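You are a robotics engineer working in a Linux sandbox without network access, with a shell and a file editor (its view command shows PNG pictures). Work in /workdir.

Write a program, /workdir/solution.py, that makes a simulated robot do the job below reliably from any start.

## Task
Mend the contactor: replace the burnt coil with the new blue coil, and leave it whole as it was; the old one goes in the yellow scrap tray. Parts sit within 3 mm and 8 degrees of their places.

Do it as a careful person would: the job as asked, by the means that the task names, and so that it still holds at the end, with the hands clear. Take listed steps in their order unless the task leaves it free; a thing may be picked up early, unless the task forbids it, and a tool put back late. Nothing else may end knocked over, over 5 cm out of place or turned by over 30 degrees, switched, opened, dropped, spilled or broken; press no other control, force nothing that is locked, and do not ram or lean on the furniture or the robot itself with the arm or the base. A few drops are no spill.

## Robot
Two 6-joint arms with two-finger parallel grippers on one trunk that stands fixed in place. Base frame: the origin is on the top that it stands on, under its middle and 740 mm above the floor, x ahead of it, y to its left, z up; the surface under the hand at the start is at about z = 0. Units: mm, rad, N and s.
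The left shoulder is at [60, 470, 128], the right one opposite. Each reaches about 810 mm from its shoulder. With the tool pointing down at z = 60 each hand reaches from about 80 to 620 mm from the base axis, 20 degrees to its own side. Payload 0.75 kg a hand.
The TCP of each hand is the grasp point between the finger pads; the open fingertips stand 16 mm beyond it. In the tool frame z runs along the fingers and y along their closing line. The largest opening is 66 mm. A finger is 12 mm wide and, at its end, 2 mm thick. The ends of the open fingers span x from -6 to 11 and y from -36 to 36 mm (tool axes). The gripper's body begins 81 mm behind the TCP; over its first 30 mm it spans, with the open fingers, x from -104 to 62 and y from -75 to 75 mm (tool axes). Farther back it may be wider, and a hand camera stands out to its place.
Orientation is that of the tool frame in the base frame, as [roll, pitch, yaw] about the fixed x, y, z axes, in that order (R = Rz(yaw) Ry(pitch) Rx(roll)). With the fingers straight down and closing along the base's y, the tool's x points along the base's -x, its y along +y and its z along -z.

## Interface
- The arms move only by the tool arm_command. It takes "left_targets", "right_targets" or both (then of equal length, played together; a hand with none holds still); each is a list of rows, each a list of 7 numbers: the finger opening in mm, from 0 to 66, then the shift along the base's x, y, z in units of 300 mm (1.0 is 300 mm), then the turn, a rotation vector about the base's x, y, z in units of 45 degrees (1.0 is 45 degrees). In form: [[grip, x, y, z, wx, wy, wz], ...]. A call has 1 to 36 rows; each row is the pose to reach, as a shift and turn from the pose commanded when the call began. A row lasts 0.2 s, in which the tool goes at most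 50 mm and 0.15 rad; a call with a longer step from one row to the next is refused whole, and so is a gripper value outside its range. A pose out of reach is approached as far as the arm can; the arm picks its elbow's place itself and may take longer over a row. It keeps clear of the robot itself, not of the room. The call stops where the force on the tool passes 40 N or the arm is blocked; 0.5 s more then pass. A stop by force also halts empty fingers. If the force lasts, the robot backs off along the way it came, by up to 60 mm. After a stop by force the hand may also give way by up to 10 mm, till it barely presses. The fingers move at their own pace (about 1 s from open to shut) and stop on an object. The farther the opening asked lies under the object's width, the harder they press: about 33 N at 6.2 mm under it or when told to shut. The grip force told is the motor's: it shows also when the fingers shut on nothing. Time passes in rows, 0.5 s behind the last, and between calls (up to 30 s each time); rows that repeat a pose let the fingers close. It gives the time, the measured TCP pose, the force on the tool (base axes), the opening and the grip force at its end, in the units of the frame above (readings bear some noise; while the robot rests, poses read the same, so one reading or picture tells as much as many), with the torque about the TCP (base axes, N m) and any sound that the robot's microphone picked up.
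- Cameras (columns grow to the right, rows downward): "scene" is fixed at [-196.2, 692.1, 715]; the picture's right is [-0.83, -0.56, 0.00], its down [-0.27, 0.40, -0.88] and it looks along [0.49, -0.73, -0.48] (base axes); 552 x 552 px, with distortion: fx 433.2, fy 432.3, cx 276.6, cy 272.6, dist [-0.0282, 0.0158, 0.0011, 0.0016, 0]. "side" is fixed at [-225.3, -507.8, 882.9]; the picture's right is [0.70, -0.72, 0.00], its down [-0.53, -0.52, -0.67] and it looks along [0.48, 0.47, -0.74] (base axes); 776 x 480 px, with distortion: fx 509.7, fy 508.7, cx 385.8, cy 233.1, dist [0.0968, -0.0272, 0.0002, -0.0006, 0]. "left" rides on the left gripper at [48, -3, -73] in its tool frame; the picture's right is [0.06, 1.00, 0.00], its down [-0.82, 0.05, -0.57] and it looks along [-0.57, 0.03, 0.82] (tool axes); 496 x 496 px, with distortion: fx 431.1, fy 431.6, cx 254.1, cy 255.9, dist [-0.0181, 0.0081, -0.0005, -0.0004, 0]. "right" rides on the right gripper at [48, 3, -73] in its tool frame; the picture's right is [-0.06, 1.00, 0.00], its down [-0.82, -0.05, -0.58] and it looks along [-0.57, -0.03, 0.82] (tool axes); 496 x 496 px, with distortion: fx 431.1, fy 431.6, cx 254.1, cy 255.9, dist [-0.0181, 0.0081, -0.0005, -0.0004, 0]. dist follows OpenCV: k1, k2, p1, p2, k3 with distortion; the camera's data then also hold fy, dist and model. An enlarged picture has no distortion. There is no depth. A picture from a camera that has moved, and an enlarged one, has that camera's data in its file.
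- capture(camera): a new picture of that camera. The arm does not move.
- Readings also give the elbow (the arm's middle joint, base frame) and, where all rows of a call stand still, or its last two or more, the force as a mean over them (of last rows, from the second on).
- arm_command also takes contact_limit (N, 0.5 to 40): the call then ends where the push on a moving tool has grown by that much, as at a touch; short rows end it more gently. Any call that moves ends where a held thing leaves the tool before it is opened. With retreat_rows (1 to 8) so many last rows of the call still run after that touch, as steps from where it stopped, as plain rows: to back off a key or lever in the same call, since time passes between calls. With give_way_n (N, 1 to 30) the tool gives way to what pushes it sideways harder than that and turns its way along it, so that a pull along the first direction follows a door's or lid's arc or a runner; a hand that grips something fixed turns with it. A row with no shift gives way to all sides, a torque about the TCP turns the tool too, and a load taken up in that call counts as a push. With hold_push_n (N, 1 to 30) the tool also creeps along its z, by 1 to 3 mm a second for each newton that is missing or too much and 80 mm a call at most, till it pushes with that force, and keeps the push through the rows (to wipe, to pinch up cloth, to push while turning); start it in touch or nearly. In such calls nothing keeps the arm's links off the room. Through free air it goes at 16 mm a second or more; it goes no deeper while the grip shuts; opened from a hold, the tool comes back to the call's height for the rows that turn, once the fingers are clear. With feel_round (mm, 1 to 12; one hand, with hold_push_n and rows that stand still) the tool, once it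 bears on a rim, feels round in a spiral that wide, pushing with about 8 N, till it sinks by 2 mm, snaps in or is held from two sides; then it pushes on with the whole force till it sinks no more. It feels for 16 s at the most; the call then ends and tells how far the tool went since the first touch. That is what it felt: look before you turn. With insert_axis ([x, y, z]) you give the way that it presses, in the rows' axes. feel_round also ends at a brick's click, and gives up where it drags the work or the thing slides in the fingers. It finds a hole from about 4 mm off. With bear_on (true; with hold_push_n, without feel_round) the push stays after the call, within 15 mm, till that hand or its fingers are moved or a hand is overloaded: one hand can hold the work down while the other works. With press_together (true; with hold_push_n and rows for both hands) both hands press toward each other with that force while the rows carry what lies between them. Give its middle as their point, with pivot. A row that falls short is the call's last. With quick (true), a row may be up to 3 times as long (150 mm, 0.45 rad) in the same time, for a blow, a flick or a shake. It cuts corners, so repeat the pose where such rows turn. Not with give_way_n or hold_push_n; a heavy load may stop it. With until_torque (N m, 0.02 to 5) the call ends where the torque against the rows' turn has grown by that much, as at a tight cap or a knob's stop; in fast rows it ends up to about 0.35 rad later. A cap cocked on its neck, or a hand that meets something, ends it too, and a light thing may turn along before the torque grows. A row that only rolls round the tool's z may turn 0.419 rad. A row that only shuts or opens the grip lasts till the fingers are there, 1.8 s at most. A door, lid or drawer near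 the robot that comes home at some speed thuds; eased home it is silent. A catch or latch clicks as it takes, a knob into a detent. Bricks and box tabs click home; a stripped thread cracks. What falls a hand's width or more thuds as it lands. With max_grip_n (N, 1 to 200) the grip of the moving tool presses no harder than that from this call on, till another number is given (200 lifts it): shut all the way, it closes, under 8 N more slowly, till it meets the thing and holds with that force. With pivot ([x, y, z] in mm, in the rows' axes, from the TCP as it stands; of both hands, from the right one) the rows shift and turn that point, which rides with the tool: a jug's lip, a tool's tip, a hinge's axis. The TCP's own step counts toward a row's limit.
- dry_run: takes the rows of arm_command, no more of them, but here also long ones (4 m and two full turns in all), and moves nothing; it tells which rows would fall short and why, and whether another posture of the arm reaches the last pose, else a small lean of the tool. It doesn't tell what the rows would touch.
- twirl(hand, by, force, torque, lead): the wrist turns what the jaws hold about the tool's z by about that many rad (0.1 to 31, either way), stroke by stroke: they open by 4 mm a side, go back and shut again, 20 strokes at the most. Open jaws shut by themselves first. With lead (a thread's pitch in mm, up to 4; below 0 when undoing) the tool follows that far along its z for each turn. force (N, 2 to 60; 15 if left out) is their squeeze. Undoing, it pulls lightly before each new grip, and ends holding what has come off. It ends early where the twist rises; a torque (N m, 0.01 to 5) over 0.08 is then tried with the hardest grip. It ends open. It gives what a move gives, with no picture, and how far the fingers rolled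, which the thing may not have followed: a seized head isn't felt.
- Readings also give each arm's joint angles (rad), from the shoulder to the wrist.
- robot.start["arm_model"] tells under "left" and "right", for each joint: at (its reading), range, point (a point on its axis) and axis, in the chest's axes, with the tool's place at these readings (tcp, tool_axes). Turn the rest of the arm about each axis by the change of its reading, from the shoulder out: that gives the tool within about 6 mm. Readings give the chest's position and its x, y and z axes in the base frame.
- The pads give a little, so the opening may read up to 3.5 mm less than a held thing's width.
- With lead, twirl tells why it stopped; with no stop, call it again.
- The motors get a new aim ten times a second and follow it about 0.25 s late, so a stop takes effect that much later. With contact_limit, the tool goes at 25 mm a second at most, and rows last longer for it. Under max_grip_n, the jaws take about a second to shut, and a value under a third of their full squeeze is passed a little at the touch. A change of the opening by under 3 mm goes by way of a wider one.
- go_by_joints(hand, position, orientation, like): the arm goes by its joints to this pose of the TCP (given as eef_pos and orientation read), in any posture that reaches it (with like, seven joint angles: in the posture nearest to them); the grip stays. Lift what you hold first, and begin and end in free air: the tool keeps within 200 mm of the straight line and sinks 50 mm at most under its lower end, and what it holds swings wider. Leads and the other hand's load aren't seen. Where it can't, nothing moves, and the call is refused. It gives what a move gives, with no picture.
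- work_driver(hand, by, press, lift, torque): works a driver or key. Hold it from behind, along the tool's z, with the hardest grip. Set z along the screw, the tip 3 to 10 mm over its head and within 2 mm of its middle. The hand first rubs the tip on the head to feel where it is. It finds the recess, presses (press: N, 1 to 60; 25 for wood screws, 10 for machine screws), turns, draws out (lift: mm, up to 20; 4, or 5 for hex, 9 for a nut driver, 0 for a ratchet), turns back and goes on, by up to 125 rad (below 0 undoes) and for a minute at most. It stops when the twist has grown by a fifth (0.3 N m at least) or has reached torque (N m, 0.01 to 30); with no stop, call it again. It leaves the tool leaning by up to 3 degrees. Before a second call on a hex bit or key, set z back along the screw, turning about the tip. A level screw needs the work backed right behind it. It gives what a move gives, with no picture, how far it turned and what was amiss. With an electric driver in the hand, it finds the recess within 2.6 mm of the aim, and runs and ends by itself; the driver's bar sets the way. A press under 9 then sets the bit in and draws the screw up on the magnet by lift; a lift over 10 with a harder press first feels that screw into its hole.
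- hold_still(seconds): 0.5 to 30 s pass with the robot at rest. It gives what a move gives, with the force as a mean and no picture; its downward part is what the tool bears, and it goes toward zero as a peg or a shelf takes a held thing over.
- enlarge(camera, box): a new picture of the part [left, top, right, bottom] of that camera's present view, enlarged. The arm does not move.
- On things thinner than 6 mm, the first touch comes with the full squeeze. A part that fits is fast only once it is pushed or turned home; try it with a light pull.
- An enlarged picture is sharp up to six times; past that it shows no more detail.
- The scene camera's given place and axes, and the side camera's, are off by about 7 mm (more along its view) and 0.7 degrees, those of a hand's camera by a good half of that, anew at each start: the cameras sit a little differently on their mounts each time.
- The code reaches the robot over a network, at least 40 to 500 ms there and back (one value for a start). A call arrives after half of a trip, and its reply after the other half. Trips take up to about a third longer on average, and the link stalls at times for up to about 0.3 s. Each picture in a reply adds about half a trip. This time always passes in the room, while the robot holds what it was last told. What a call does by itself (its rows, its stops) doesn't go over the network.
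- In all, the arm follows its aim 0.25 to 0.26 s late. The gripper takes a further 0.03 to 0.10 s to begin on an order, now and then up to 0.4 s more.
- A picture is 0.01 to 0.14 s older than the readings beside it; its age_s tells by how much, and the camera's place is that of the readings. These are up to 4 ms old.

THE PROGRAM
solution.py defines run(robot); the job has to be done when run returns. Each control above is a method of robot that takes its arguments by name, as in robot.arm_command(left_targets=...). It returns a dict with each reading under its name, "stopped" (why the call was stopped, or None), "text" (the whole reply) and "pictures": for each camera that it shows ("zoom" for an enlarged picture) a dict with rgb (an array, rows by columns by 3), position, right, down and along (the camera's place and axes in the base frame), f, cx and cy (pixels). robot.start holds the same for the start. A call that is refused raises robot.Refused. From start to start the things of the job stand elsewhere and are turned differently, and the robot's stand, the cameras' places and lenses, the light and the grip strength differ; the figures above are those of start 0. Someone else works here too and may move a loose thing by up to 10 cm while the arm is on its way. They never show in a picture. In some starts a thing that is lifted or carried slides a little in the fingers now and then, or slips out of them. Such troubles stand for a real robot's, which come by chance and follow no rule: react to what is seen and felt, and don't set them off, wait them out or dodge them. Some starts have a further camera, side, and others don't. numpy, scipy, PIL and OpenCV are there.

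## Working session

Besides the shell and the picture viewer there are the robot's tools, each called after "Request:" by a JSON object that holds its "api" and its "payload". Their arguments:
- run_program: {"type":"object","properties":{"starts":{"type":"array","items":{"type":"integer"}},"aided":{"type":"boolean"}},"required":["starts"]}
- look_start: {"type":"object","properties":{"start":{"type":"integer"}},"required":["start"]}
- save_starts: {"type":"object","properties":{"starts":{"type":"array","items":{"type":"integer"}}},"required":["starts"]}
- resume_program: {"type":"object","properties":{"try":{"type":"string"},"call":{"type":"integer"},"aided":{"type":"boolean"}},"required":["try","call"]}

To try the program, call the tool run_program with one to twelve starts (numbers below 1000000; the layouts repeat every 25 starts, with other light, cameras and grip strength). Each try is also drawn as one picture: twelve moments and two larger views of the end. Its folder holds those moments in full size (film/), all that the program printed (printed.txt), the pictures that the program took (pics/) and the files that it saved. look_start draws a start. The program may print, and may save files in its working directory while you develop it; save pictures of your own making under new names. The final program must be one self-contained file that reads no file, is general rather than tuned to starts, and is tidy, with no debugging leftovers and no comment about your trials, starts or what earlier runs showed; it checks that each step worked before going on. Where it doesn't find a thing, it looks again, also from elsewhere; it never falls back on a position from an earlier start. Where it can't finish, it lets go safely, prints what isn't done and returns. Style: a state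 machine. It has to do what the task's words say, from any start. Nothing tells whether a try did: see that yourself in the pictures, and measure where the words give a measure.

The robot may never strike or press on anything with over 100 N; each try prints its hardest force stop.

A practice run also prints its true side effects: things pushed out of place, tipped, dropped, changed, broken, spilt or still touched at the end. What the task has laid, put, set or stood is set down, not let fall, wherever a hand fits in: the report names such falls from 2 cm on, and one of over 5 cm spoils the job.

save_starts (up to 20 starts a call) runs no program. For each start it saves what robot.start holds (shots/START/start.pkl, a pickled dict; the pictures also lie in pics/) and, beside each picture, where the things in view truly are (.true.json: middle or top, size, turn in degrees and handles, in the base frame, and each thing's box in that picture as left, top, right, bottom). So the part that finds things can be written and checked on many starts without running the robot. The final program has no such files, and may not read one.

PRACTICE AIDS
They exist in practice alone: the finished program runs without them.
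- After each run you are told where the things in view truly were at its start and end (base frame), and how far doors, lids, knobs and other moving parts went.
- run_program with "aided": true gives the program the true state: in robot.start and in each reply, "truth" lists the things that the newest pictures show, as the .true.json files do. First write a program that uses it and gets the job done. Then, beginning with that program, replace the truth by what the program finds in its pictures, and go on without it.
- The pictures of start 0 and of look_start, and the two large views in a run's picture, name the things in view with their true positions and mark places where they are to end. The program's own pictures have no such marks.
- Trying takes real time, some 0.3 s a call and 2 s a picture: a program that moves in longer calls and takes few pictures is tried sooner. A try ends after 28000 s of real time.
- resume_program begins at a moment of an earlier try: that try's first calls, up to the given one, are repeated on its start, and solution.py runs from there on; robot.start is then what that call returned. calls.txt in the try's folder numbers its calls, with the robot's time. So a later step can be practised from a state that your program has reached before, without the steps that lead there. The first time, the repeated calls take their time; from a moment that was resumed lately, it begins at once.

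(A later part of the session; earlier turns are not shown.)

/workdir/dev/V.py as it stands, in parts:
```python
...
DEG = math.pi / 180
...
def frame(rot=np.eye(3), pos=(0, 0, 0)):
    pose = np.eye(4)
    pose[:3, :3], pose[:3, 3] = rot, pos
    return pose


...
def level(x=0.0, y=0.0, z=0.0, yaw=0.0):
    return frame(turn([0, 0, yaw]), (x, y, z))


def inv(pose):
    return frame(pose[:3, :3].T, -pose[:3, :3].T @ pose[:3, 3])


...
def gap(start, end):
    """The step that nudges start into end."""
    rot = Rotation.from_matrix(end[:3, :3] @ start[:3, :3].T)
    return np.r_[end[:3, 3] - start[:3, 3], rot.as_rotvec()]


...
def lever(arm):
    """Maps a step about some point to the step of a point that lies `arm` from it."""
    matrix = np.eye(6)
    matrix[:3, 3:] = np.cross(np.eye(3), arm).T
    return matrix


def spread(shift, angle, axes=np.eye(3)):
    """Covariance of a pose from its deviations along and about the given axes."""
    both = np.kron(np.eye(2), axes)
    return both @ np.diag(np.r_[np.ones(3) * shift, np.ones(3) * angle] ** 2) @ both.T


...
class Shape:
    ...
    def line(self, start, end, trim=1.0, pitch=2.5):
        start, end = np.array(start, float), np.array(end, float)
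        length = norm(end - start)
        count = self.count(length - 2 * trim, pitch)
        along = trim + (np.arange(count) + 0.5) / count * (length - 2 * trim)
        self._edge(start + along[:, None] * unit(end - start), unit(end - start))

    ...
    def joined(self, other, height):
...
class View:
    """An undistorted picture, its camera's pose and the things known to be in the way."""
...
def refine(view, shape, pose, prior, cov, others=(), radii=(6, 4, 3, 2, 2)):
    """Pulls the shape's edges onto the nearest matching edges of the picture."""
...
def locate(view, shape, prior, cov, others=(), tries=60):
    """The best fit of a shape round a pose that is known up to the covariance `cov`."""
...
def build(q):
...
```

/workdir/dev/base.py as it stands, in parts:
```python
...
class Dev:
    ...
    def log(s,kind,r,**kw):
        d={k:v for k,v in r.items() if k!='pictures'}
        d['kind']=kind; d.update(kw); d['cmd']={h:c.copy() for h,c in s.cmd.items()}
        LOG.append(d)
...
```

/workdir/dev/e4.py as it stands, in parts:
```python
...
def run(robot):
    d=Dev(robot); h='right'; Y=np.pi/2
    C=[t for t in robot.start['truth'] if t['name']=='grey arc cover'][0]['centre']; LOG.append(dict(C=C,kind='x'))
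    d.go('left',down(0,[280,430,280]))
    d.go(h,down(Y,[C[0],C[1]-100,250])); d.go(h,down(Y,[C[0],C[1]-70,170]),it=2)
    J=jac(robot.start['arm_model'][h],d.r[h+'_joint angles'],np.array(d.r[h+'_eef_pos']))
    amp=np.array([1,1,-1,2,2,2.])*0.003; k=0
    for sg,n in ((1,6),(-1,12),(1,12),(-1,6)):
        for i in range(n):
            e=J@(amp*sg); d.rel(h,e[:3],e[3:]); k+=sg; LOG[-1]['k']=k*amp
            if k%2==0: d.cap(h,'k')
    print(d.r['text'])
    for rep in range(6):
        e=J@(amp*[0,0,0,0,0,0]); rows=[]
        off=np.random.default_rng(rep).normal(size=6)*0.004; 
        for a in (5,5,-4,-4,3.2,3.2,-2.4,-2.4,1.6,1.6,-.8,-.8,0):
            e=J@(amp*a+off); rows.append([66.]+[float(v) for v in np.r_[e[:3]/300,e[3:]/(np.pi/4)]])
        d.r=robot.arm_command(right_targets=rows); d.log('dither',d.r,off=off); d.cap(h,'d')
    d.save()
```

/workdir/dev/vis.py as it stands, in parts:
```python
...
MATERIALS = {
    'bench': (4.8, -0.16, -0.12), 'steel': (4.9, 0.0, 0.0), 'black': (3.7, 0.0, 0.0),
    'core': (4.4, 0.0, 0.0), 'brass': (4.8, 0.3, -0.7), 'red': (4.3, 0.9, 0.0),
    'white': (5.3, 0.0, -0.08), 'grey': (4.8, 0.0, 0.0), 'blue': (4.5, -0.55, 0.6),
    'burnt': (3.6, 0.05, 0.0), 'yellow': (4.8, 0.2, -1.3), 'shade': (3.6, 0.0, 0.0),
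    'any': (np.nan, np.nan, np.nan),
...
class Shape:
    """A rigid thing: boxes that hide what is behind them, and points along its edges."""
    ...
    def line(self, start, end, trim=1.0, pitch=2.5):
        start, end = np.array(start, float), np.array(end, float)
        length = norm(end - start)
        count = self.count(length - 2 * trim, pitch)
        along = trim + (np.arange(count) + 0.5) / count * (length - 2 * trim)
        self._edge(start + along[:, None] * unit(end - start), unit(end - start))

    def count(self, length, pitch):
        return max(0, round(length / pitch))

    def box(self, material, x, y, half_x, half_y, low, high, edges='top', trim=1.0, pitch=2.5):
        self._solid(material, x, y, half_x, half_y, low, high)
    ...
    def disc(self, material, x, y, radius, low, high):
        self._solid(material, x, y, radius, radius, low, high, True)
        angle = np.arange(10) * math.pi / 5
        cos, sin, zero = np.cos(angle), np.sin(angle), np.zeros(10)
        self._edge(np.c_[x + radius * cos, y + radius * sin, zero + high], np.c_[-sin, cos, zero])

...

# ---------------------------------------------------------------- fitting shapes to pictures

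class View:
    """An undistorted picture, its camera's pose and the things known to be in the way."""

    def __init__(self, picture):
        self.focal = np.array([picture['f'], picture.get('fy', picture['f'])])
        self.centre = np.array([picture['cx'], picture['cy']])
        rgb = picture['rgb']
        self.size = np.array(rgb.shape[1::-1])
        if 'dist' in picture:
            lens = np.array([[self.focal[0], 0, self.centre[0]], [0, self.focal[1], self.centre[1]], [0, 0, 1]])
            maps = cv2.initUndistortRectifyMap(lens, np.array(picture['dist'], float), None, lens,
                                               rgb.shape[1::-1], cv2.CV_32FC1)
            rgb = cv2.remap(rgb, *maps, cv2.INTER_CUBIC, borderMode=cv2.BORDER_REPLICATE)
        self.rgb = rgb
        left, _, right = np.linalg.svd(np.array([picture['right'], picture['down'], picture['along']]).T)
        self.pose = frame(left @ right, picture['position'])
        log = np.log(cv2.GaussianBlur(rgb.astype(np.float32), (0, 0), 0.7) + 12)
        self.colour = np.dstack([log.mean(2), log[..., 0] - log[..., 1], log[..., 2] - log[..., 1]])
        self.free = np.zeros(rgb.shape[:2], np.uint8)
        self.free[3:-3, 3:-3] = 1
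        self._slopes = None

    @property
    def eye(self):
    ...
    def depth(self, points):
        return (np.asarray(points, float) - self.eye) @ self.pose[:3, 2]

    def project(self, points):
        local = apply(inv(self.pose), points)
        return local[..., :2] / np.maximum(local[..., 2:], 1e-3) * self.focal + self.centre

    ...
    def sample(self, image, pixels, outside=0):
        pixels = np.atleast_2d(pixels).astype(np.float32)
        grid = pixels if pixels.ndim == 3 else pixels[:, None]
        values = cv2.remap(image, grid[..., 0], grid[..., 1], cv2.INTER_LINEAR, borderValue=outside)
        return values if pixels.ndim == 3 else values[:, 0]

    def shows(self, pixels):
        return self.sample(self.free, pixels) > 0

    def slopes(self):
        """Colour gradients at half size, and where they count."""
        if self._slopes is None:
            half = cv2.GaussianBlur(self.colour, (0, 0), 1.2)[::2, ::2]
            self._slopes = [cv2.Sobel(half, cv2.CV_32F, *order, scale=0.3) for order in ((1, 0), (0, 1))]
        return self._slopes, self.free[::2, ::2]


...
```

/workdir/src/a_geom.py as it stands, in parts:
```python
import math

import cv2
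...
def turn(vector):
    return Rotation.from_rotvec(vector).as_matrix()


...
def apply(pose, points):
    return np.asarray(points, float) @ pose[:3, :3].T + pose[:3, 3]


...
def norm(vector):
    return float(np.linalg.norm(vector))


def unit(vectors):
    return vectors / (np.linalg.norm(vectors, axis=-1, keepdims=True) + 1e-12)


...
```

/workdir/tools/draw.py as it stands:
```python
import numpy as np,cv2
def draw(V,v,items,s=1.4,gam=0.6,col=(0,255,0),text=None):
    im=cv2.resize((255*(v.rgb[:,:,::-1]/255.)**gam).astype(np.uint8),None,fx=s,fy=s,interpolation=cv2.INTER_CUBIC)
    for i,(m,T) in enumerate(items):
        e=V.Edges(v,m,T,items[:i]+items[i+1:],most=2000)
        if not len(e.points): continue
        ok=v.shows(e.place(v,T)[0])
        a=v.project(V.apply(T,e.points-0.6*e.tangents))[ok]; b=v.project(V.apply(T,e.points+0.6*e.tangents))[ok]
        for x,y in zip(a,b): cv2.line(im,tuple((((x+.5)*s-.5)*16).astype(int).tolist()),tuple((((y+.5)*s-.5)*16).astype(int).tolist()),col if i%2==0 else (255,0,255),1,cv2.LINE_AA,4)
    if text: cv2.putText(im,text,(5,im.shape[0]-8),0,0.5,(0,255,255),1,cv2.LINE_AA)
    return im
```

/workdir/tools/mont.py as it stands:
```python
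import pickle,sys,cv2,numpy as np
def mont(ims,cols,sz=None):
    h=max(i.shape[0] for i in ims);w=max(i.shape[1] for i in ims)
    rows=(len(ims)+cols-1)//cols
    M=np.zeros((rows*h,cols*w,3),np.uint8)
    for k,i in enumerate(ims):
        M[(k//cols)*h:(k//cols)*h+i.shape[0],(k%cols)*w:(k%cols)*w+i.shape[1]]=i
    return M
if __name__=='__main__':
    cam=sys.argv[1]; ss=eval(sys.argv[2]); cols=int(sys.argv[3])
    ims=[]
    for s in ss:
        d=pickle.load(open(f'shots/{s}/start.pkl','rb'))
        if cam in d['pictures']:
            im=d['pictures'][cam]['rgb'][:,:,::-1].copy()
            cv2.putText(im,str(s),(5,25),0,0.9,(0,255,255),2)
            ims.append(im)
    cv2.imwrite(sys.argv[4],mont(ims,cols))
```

View /workdir/view/a.png

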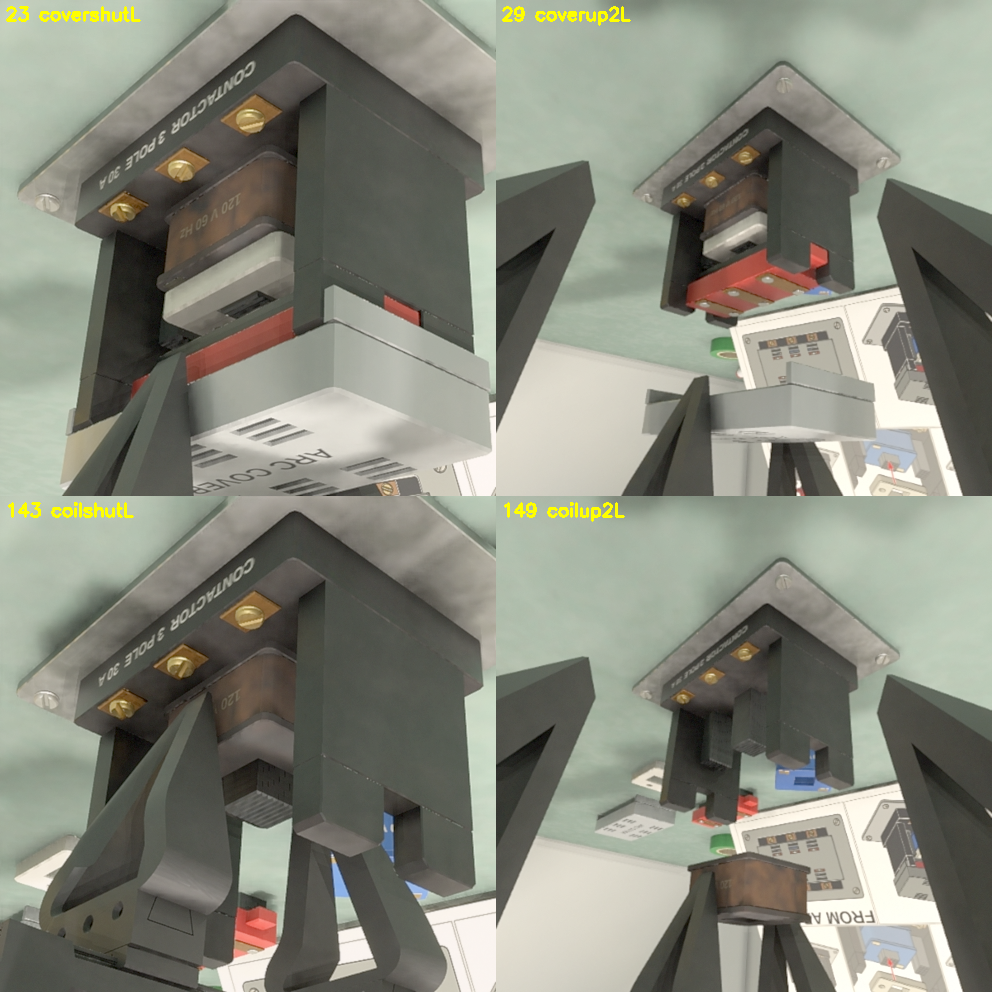

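```bash
cd /workdir && cat > tools/fric.py <<'EOF'
import sys,pickle; sys.path[:0]=['/workdir/dev','/workdir/tools']
from V import *
np.set_printoptions(precision=2,suppress=True,linewidth=200)
def pose(r,h): return frame(Rotation.from_euler('xyz',r[h+'_orientation']).as_matrix(),r[h+'_eef_pos'])
P=pickle.load(open('dev/P.pkl','rb')); M=build(P)
SEAT=dict(frame=0,coil=20,ret=46,arm=60,cover=78); m=M['frame']
for k in list(SEAT)[1:]: m=m.joined(M[k],SEAT[k])
im=np.full((3*260,6*260,3),255,np.uint8)
for r,s in enumerate((14,20,7)):
    L=pickle.load(open(f'runs/008_start{s}/log.pkl','rb'))
    K=np.array([l['k'] for l in L if 'k' in l]); Q=np.array([l['right_joint angles'] for l in L if 'k' in l])[:,[0,1,3,4,5,6]]
    Q0=(Q.max(0)+Q.min(0))/2
    for j in range(6):
        p=np.c_[130+j*260+K[:,j]*3000,130+r*260-(Q[:,j]-Q0[j])*3000].astype(np.int32)
        cv2.polylines(im,[p],False,(200,0,0)); [cv2.circle(im,tuple(x.tolist()),2,(0,0,200),-1) for x in p]
        for t in range(-4,5): cv2.line(im,(130+j*260+t*30,250+r*260),(130+j*260+t*30,255+r*260),(0,0,0))
    D=[l for l in L if l['kind']=='dither']
    print(s,'dither',(np.array([l['right_joint angles'] for l in D])[:,[0,1,3,4,5,6]]-np.cumsum([l['off'] for l in D],0)-Q0)*1000)
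    C=L[0]['C']; W=level(C[0],C[1],0,-np.pi/2); G=[]
    for l in L:
        if l['kind']!='cap': continue
        v=View(l['pic']); T=pose(l,'right'); lv=lever(W[:3,3]-v.eye); cov=lv@spread(7,2.5*DEG)@lv.T
        if not G: f=locate(v,m,W,cov)
        else: f=refine(v,m,f.pose,W,cov)
        G.append(gap(T,W@inv(f.pose)@T)*np.r_[1,1,1,[1/DEG]*3])
    G=np.array(G); print((G-G.mean(0))[:,:3].T, G.std(0))
cv2.imwrite('view/a.png',im)
EOF
python tools/fric.py
```

```text
14 dither [[-6.    1.03  1.44 -3.42 -0.36 -4.95]
 [-1.39  3.74 -3.88  0.79 -0.98  0.27]
 [-2.14  5.83 -2.23  1.56 -1.18 -7.31]
 [ 1.69 -0.94 -1.9  -1.17  4.63 -3.45]
 [-2.7   1.75 -3.56 -0.81 -0.8  -8.43]
 [ 2.51  0.05 -2.57 -2.49 -2.35  3.14]]
[[-0.01 -0.01  0.13  0.23  0.21  0.03 -0.21 -0.31 -0.25 -0.07 -0.02 -0.08  0.04  0.24  0.06  0.24  0.08 -0.2  -0.17 -0.01 -0.    0.13  0.13 -0.17]
 [ 0.16 -0.01 -0.13 -0.14  0.13  0.06 -0.15  0.15  0.08 -0.01 -0.02 -0.1  -0.11 -0.07 -0.12 -0.15  0.22 -0.05 -0.14 -0.12  0.05  0.17  0.13  0.19]
 [-0.13 -0.38 -0.36 -0.31 -0.22 -0.1   0.31  0.18  0.41  0.43  0.27 -0.01 -0.02 -0.08 -0.34 -0.31 -0.03 -0.18 -0.12  0.27 -0.09  0.41  0.13  0.27]] [0.16 0.12 0.26 0.04 0.03 0.02]
20 dither [[ 2.   -1.97  2.44 -3.92 -0.36  6.55]
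 [ 9.61  2.74 -1.88 -7.71  5.02 11.77]
 [ 1.86  1.83 -6.23 -4.94  4.82  2.19]
 [ 4.69 -1.94 -1.9  -3.67  4.63 11.05]
 [ 7.3   0.75  3.44 -5.31  0.2   6.07]
 [ 4.51 -6.95 -0.57 -4.99  6.65  7.64]]
[[ 0.24  0.24  0.33  0.33  0.09 -0.16 -0.16 -0.18 -0.34 -0.2  -0.12 -0.13  0.   -0.02  0.26  0.14  0.17 -0.12 -0.13  0.09 -0.14 -0.04 -0.13 -0.03]
 [ 0.04  0.09 -0.09 -0.02  0.14 -0.08 -0.05 -0.16  0.09 -0.2   0.16  0.11 -0.04 -0.14  0.09 -0.04  0.04 -0.04 -0.08 -0.18  0.23 -0.02  0.22 -0.06]
 [-0.09 -0.24  0.21 -0.15 -0.17 -0.02  0.21 -0.12 -0.01  0.24  0.06  0.1  -0.05  0.05 -0.   -0.14  0.02  0.08 -0.15 -0.05 -0.02  0.06  0.1   0.1 ]] [0.18 0.12 0.12 0.03 0.02 0.04]
7 dither [[ -3.     1.03   2.44  -1.42  -2.36  -9.95]
 [  0.61   2.74  -0.88  -7.21   6.02   0.27]
 [ -2.14   4.83   2.77  -0.44   0.82  -1.31]
 [ -3.31  -0.94   5.1   -0.17   0.63 -10.45]
 [ -0.7   -0.25   1.44  -4.81   0.2    1.57]
 [ -2.49  -1.95   6.43  -1.49  -2.35  -8.86]]
[[ 0.02 -0.11  0.05 -0.17  0.04 -0.    0.08 -0.07 -0.   -0.08 -0.08  0.27  0.05 -0.07 -0.03 -0.28 -0.16 -0.08  0.21 -0.08  0.2   0.17  0.11  0.04]
 [ 0.1   0.19  0.11 -0.12 -0.1   0.27  0.2   0.04 -0.17 -0.25 -0.02  0.01 -0.11 -0.02 -0.03 -0.22  0.12  0.06 -0.02 -0.14 -0.28  0.03  0.1   0.24]
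 [-0.24 -0.18 -0.    0.09  0.    0.07 -0.01 -0.08  0.21  0.11  0.22  0.03 -0.03  0.01 -0.27  0.1  -0.12 -0.09 -0.08  0.01  0.07  0.02 -0.1   0.27]] [0.13 0.15 0.13 0.06 0.03 0.04]
```

View /workdir/view/a.png

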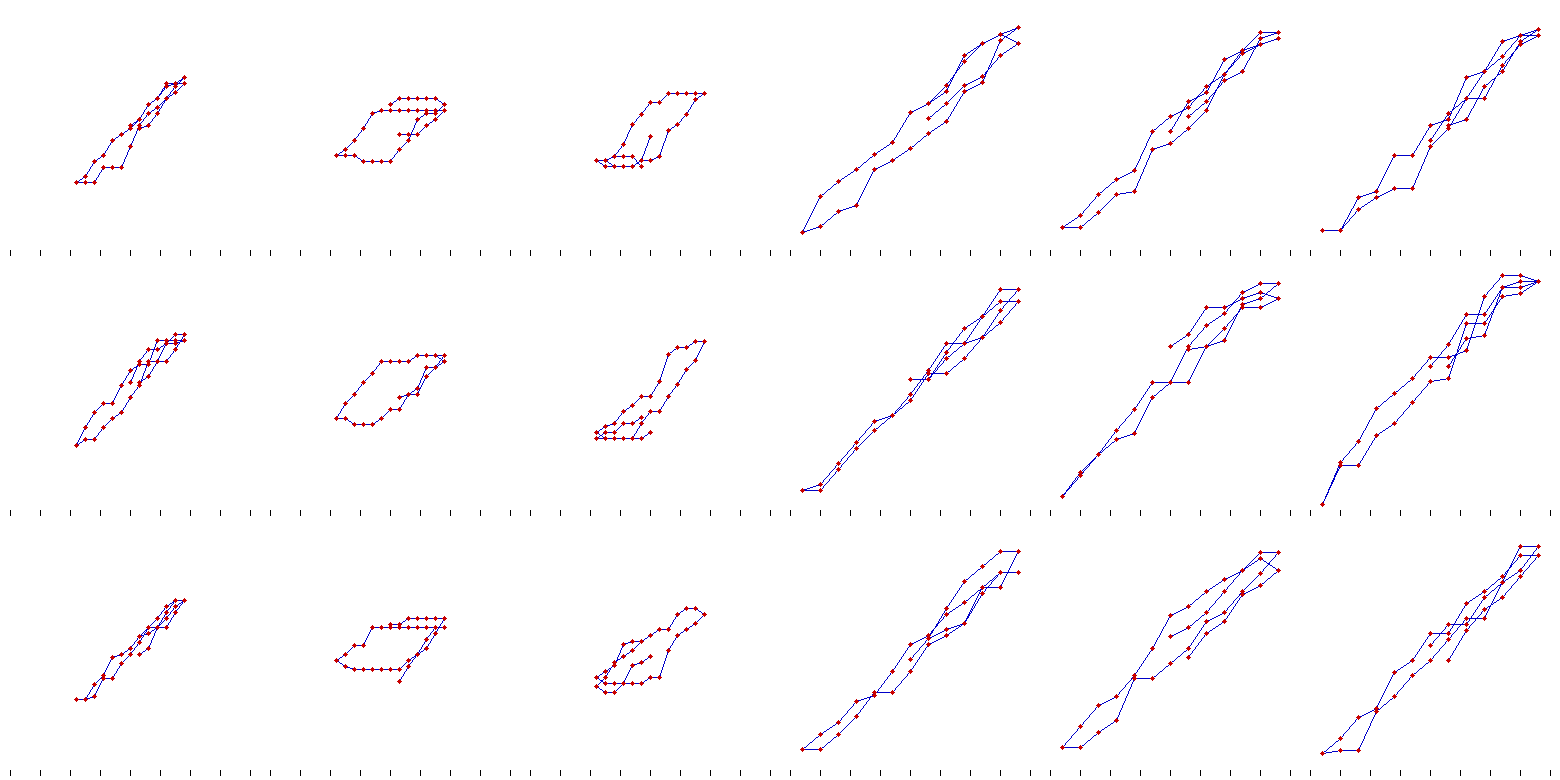

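```bash
cd /workdir && python - <<'EOF'
s=open('dev/vis.py').read()
i=s.index('# ---------------------------------------------------------------- fitting shapes')
shape,vis=s[:i],s[i:]
shape=shape.replace("count = self.count(length - 2 * trim, pitch)","count = max(0, round((length - 2 * trim) / pitch))").replace("""    def count(self, length, pitch):
        return max(0, round(length / pitch))

""","")
shape=shape.rstrip()+'''


# Each shape has its origin in the middle of its foot, x along its length and z up.

def housing_shape():
    shape = Shape()
    shape.box('steel', 0, 0, 74.9, 49.8, 0, 3.7, 'top', 5, 4)
    shape.box('black', 0, 0, 51.6, 37.6, 3.7, 20, 'top foot', 3, 4)
    for x, half in ((-34.2, 5.2), (0, 8.3), (34.2, 5.2)):
        shape.box('black', x, 0, half, 8.8, 20, 54.8, '')
        shape.box('core', x, 0, half, 8.8, 54.8, 55)
    for end in (-1, 1):
        shape.box('black', end * 47.25, 0, 4.55, 26.7, 20, 69.2, 'upright', pitch=4)
        for side in (-1, 1):
            shape.line((end * 47.25 + side * 4.55, -6.8, 69.2), (end * 47.25 + side * 4.55, 6.8, 69.2))
            shape.box('black', end * 47.25, side * 16.75, 4.55, 9.95, 69.2, 85.2, 'upright top')
            shape.disc('any', end * 67, side * 41, 4.3, 3.7, 4.9)
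        for x in (-30, 0, 30):
            shape.box('brass', x, end * 32.7, 7, 4.8, 20, 20.8, pitch=2)
    return shape


def cover_shape():
    shape = Shape()
    shape.box('grey', 0, 0, 55.8, 26.7, 8.2, 24, 'top foot', 3)
    for side in (-1, 1):
        shape.box('grey', side * 54.4, 0, 1.4, 26.7, 0, 8.2, 'foot')
        for x, y in itertools.product((-27, 0, 27), (13.1, 18.1, 23.1)):
            shape.box('shade', x, side * y, 7.2, 1.4, 23.9, 24.02, trim=0.5, pitch=3)
    return shape


def armature_shape():
    shape = Shape()
    shape.box('red', 0, 0, 41.2, 16.1, 9.7, 22.2, 'top foot', 3)
    shape.box('black', 0, 0, 40.4, 9.2, 0, 9.7, 'foot')
    for end in (-1, 1):
        shape.box('red', end * 45.85, 0, 4.65, 6.1, 9.7, 17, 'top foot')
    for x in (-27, 0, 27):
        shape.box('brass', x, 0, 4.8, 14.9, 22.2, 23.6)
        for side in (-1, 1):
            shape.disc('steel', x, side * 11, 2.9, 23.6, 24)
    return shape


def retainer_shape():
    shape = Shape()
    shape.box('white', 0, 0, 25.9, 17.9, 0, 9, 'top foot', 4, 2)
    shape.box('shade', 0, 0, 8.7, 9.7, 8.9, 9.02, pitch=2)
    for end in (-1, 1):
        shape.disc('shade', end * 18, 0, 2.8, 8.9, 9.02)
    return shape


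def coil_shape(bobbin, pads):
    shape = Shape()
    shape.box(bobbin, 0, 0, 24.9, 22, 23.5, 26, 'top', 4, 2)
    shape.box(bobbin, 0, 0, 24.9, 22, 0, 2.5, 'foot', 4, 2)
    shape.box(bobbin, 0, 0, 23.5, 20.5, 2.5, 23.5, '')
    shape.box('any', 0, 0, 8.6, 9.5, 25.9, 26.02, pitch=2)
    for end in (-1, 1):
        shape.box(pads, end * 18, -end * 17.5, 4.4, 2.9, 26, 26.2, trim=0.7, pitch=1.5)
    return shape


def tray_shape():
    shape = Shape()
    shape.box('yellow', 0, 0, 65, 55, 0, 4, 'foot', 10, 4)
    for side in (-1, 1):
        shape.box('yellow', side * 63.5, 0, 1.5, 55, 4, 30, '')
        shape.box('yellow', 0, side * 53.5, 65, 1.5, 4, 30, '')
        shape.line((side * 65, -55, 30), (side * 65, 55, 30), 10, 3)
        shape.line((-65, side * 55, 30), (65, side * 55, 30), 10, 3)
    return shape


def finger_outlines(opening):
    """For each finger, in the tool frame: the edge that the hand's camera sees, from outer to inner."""
    outline = np.array([(15, 15.5, -15), (9.3, 0.1, 16), (-0.9, 0, 15.8), (-25, 6.7, -50)])
    return [(outline + [0, opening / 2, 0]) * [1, side, 1] for side in (-1, 1)]


def finger_shape(opening):
    shape = Shape()
    one, other = finger_outlines(opening)
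    for outline in (one[::-1], other):
        for start, end in zip(outline, outline[1:]):
            shape.line(start, end, 0.6, 1)
    return shape


'''
open('src/b_shapes.py','w').write(shape)
vis=vis.replace("""        self._slopes = None

    @property""","""        self._slopes = self._kinds = None

    @property""")
vis=vis.replace('''    def slopes(self):''','''    def hide_fingers(self, tool, opening):
        for outline in finger_outlines(opening):
            outer, tip, heel, inner = self.project(apply(tool, outline))
            far = [tip + 900 * unit(outer - tip), heel + 900 * unit(inner - heel)]
            corners = np.int32([far[0], tip, heel, far[1]])
            cv2.fillPoly(self.free, [corners], 0)
            cv2.polylines(self.free, [corners], True, 0, 7)

    def from_above(self, image, height):
        """An image of this view laid on the bench map at some height, and where it is in sight."""
        points = np.dstack([MAP, np.full(MAP.shape[:2], float(height))])
        pixels = self.project(points)
        return self.sample(image.astype(np.float32), pixels), self.shows(pixels) & (self.depth(points) > 20)

    def kinds(self):
        """Masks of the kinds of surface, told apart by their colour against that of the bench."""
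        if self._kinds is None:
            colour = cv2.GaussianBlur(self.colour, (0, 0), 1.0)
            laid, seen = self.from_above(colour, 0)
            greens = laid[seen & (abs(laid[..., 1] + 0.2) < 0.15) & (abs(laid[..., 2] + 0.14) < 0.16)]
            bench = np.median(greens, 0) if len(greens) > 200 else MATERIALS['bench']
            light, red, blue = np.moveaxis(colour - bench, 2, 0)
            green = (abs(red + 0.03) < 0.09) & (abs(blue) < 0.13) & (light > -1)
            neutral = ~green & (abs(red - 0.17) < 0.17) & (abs(blue - 0.08) < 0.22)
            self._kinds = {'bench': green, 'pale': neutral & (light > -0.6), 'dark': ~green & (light < -0.45),
                           'red': (red > 0.45) & (blue > -0.3), 'blue': (blue > 0.35) & (red < 0),
                           'yellow': (blue < -0.45) & (red > 0.1)}
        return self._kinds

    def slopes(self):''')
vis=vis.replace('''class View:''','''CELL = 2.0
MAP = np.dstack(np.meshgrid(np.arange(0, 560, CELL), np.arange(-520, 340, CELL), indexing='ij'))


class View:''',1)
vis=vis.rstrip()+'''


def patches(view, kind, size, height, most=3):
    """Poses at which the view shows a level rectangle of this kind of surface, the likeliest first."""
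    laid, seen = view.from_above(view.kinds()[kind], height + size[2])
    laid, seen = laid * seen, seen.astype(np.float32)
    span = np.arange(-(count := int(norm(size[:2]) / 2 / CELL) + 5), count + 1) * CELL
    yaws, scores = np.arange(0, 180, 7.5) * DEG, []
    for yaw in yaws:
        local = np.dstack(np.meshgrid(span, span, indexing='ij')) @ turn([0, 0, yaw])[:2, :2]
        outside = (abs(local) - np.array(size[:2]) / 2).max(2)
        shares = []
        for zone in (outside <= 0, (outside > 1) & (outside < 8)):
            found, in_sight = (cv2.filter2D(image, -1, np.float32(zone / zone.sum()), borderType=cv2.BORDER_CONSTANT)
                               for image in (laid, seen))
            shares.append(found / np.maximum(in_sight, 0.7))
        scores.append(shares[0] - shares[1] - 0.5 * (1 - in_sight))
    best, score, found = np.argmax(scores, 0), np.max(scores, 0), []
    while len(found) < most and score.max() > 0.3:
        cell = np.unravel_index(score.argmax(), score.shape)
        found.append((float(score[cell]), level(*MAP[cell], height, yaws[best[cell]])))
        score[np.linalg.norm(MAP - MAP[cell], axis=2) < 0.7 * size[0]] = 0
    return found


'''
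open('src/c_vision.py','w').write(vis)
g=open('src/a_geom.py').read().replace("import math\n","import itertools\nimport math\n",1); open('src/a_geom.py','w').write(g)
EOF
cat > tools/lib.py <<'EOF'
import sys,pickle,time,re,glob,json,types
sys.path[:0]=['/workdir/tools']
V=types.ModuleType('V')
for f in sorted(glob.glob('/workdir/src/*.py')): exec(compile(open(f).read(),f,'exec'),V.__dict__)
globals().update({k:v for k,v in V.__dict__.items() if not k.startswith('__')})
from mont import mont
from draw import draw
np.set_printoptions(precision=2,suppress=True,linewidth=200)
def pose(r,h): return frame(Rotation.from_euler('xyz',r[h+'_orientation']).as_matrix(),r[h+'_eef_pos'])
def truths(s):
    T={}
    for f in glob.glob(f'/workdir/shots/{s%25}/pics/*.true.json'):
        for t in json.load(open(f))['things']:
            if 'centre' in t and not ('leaflet' in t['name'] and t['centre'][1]>250): T[t['name']]=t
    return T
KC=dict(bench=(0,120,0),dark=(60,60,60),pale=(255,255,255),red=(0,0,255),blue=(255,0,0),yellow=(0,255,255))
def kimg(v):
    im=np.zeros(v.rgb.shape,np.uint8); im[:]=(200,0,200)
    for k,c in KC.items(): im[v.kinds()[k]]=c
    im[v.free==0]=0; return im
EOF
cat > tools/t3.py <<'EOF'
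from lib import *
ims=[]
for s in map(int,sys.argv[2:]):
    d=pickle.load(open(f'shots/{s}/start.pkl','rb')); c=sys.argv[1]
    v=View(d['pictures'][c])
    if c in('left','right'): v.hide_fingers(pose(d,c),66)
    ims+=[cv2.resize(x,None,fx=.62,fy=.62,interpolation=cv2.INTER_AREA) for x in (v.rgb[:,:,::-1],kimg(v))]
cv2.imwrite('view/a.png',mont(ims,6))
EOF
python tools/t3.py left 1 2 4 5 6 7 10 12 13 17 18 21
```

```text
(no output)
```

View /workdir/view/a.png

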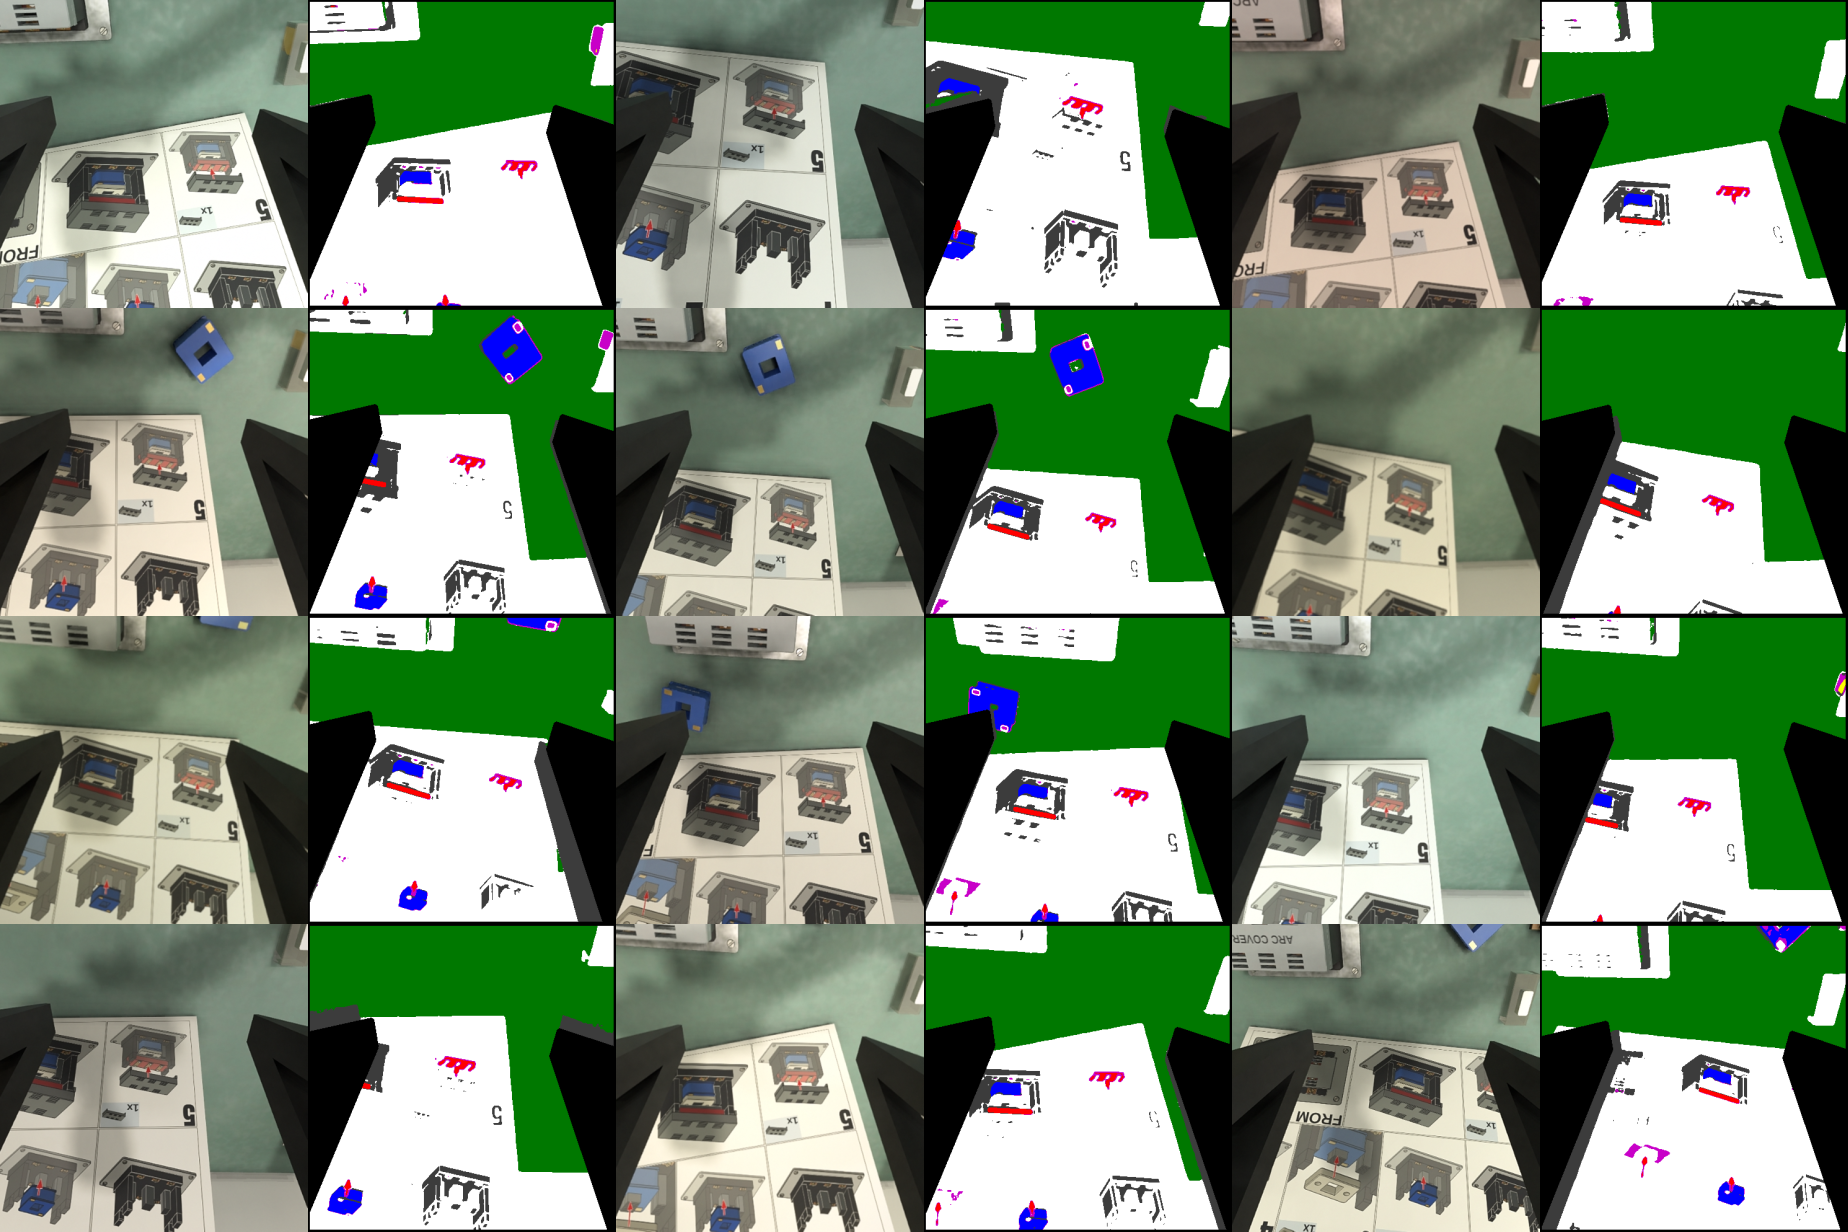

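```bash
cd /workdir && cat > tools/t4.py <<'EOF'
from lib import *
TH={'new blue coil':('blue',(50,44,26),0),'yellow scrap tray':('yellow',(130,110,30),0),'grey arc cover':('pale',(112,54,24),78)}
t0=time.time();ims=[]
for s in range(25):
    d=pickle.load(open(f'shots/{s}/start.pkl','rb')); T=truths(s); line=f'{s:2d}'
    for c in ('scene','side'):
        v=View(d['pictures'][c]); line+=' | '
        for n,(k,sz,h) in TH.items():
            P=patches(v,k,sz,h)
            e=[norm(p[:2,3]-T[n]['centre'][:2]) for _,p in P]
            i=[j for j,x in enumerate(e) if x<50]
            line+=(f' {i[0]}/{len(P)} {e[i[0]]:2.0f} {P[i[0]][0]:.2f}' if i else f' -/{len(P)}        ')
    print(line)
    if s in(2,5,14) :
        lf=[t for n,t in T.items() if 'leaflet' in n][0]; W=level(*lf['centre'][:2],0,(lf['yaw']+90)*DEG)
        im=v.rgb[:,:,::-1].copy(); cv2.polylines(im,[np.int32(v.project(apply(W,[(-96,-210,0),(-96,210,0),(-96+134,210,265),(-96+134,-210,265)])))],True,(0,0,255)); ims.append(im[:320,300:])
print(time.time()-t0)
cv2.imwrite('view/a.png',mont(ims,3))
EOF
python tools/t4.py
```

```text
 0 |  0/2 22 0.71 0/2 45 0.67 0/3 20 0.57 |  0/2 11 0.74 0/1 13 0.73 0/3  3 0.71
 1 |  0/3 16 0.58 0/2 20 0.71 -/3         |  0/1 16 0.63 0/1 46 0.70 -/3        
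 2 |  0/2 21 0.75 0/1  9 0.70 0/3  6 0.65 |  0/1  7 0.77 0/1  4 0.75 0/3  4 0.78
 3 |  0/1 12 0.62 0/1 11 0.68 1/3 18 0.52 |  0/1  4 0.64 0/1 23 0.69 0/3  2 0.51
 4 |  0/1 23 0.74 0/1 13 0.66 1/3 16 0.60 |  0/2  7 0.75 0/1 23 0.67 2/3 12 0.55
 5 |  0/1 12 0.75 0/1  5 0.82 0/3  6 0.64 |  0/1  9 0.47 0/1 20 0.70 1/3 11 0.54
 6 |  0/1 14 0.65 0/1 23 0.67 1/3 16 0.56 |  0/2  6 0.73 -/0         0/3 17 0.58
 7 |  0/1 11 0.70 0/1  3 0.68 0/3  3 0.56 |  0/1 21 0.68 0/1 10 0.82 1/3 10 0.58
 8 |  0/2 22 0.68 1/2 31 0.31 0/3 20 0.53 |  0/1 11 0.75 0/1 19 0.71 0/3  6 0.76
 9 |  0/1 16 0.69 0/1 33 0.69 0/3 14 0.66 |  0/2 11 0.73 0/2 28 0.67 0/3 14 0.56
10 |  0/2 12 0.68 0/1 21 0.66 0/3  4 0.57 |  0/2 16 0.61 0/1 18 0.62 -/3        
11 |  0/1 13 0.71 0/1 22 0.72 0/3 10 0.72 |  0/2 34 0.66 0/1 14 0.66 0/3 11 0.61
12 |  0/1 13 0.63 0/1 36 0.70 1/3 13 0.60 |  0/1  2 0.77 0/1 27 0.68 -/3        
13 |  0/1  7 0.73 0/1 21 0.71 0/3  6 0.82 |  0/1 17 0.69 0/1 39 0.57 -/3        
14 |  0/1  6 0.64 0/2 47 0.64 2/3 25 0.54 |  0/1  8 0.79 0/1  8 0.81 0/3 23 0.67
15 |  0/3 17 0.58 0/1 33 0.69 0/3 14 0.60 |  0/3 16 0.61 0/1 28 0.53 1/3 20 0.52
16 |  0/1 21 0.66 0/1 15 0.68 0/3  4 0.58 |  0/3  6 0.67 0/1 35 0.65 0/3  4 0.55
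17 |  0/2 22 0.69 0/1 11 0.74 1/3  8 0.54 |  0/2 21 0.64 0/2 17 0.73 1/3 21 0.50
18 |  0/2 38 0.60 1/2 31 0.40 -/3         |  0/1  6 0.68 0/1 17 0.70 0/3  6 0.59
19 |  1/2 49 0.66 -/2         -/3         |  0/1  4 0.74 0/1 16 0.69 0/3  4 0.70
20 |  0/2 16 0.69 0/1 21 0.65 2/3  8 0.51 |  0/2 29 0.64 0/1 32 0.62 -/3        
21 |  0/2 18 0.74 0/1 18 0.67 1/3  4 0.58 |  0/2  3 0.71 0/1  8 0.71 0/3  6 0.58
22 |  0/2  9 0.74 0/1 16 0.62 2/3 12 0.54 |  0/2  7 0.71 0/1 11 0.75 2/3 29 0.50
23 |  0/1 16 0.78 0/1 20 0.79 0/3 18 0.67 |  0/1 11 0.77 0/1  8 0.71 -/3        
24 |  0/3  8 0.65 0/1 29 0.71 -/3         |  0/2 23 0.59 0/2 17 0.63 2/3 38 0.51
214.6056263446808
```

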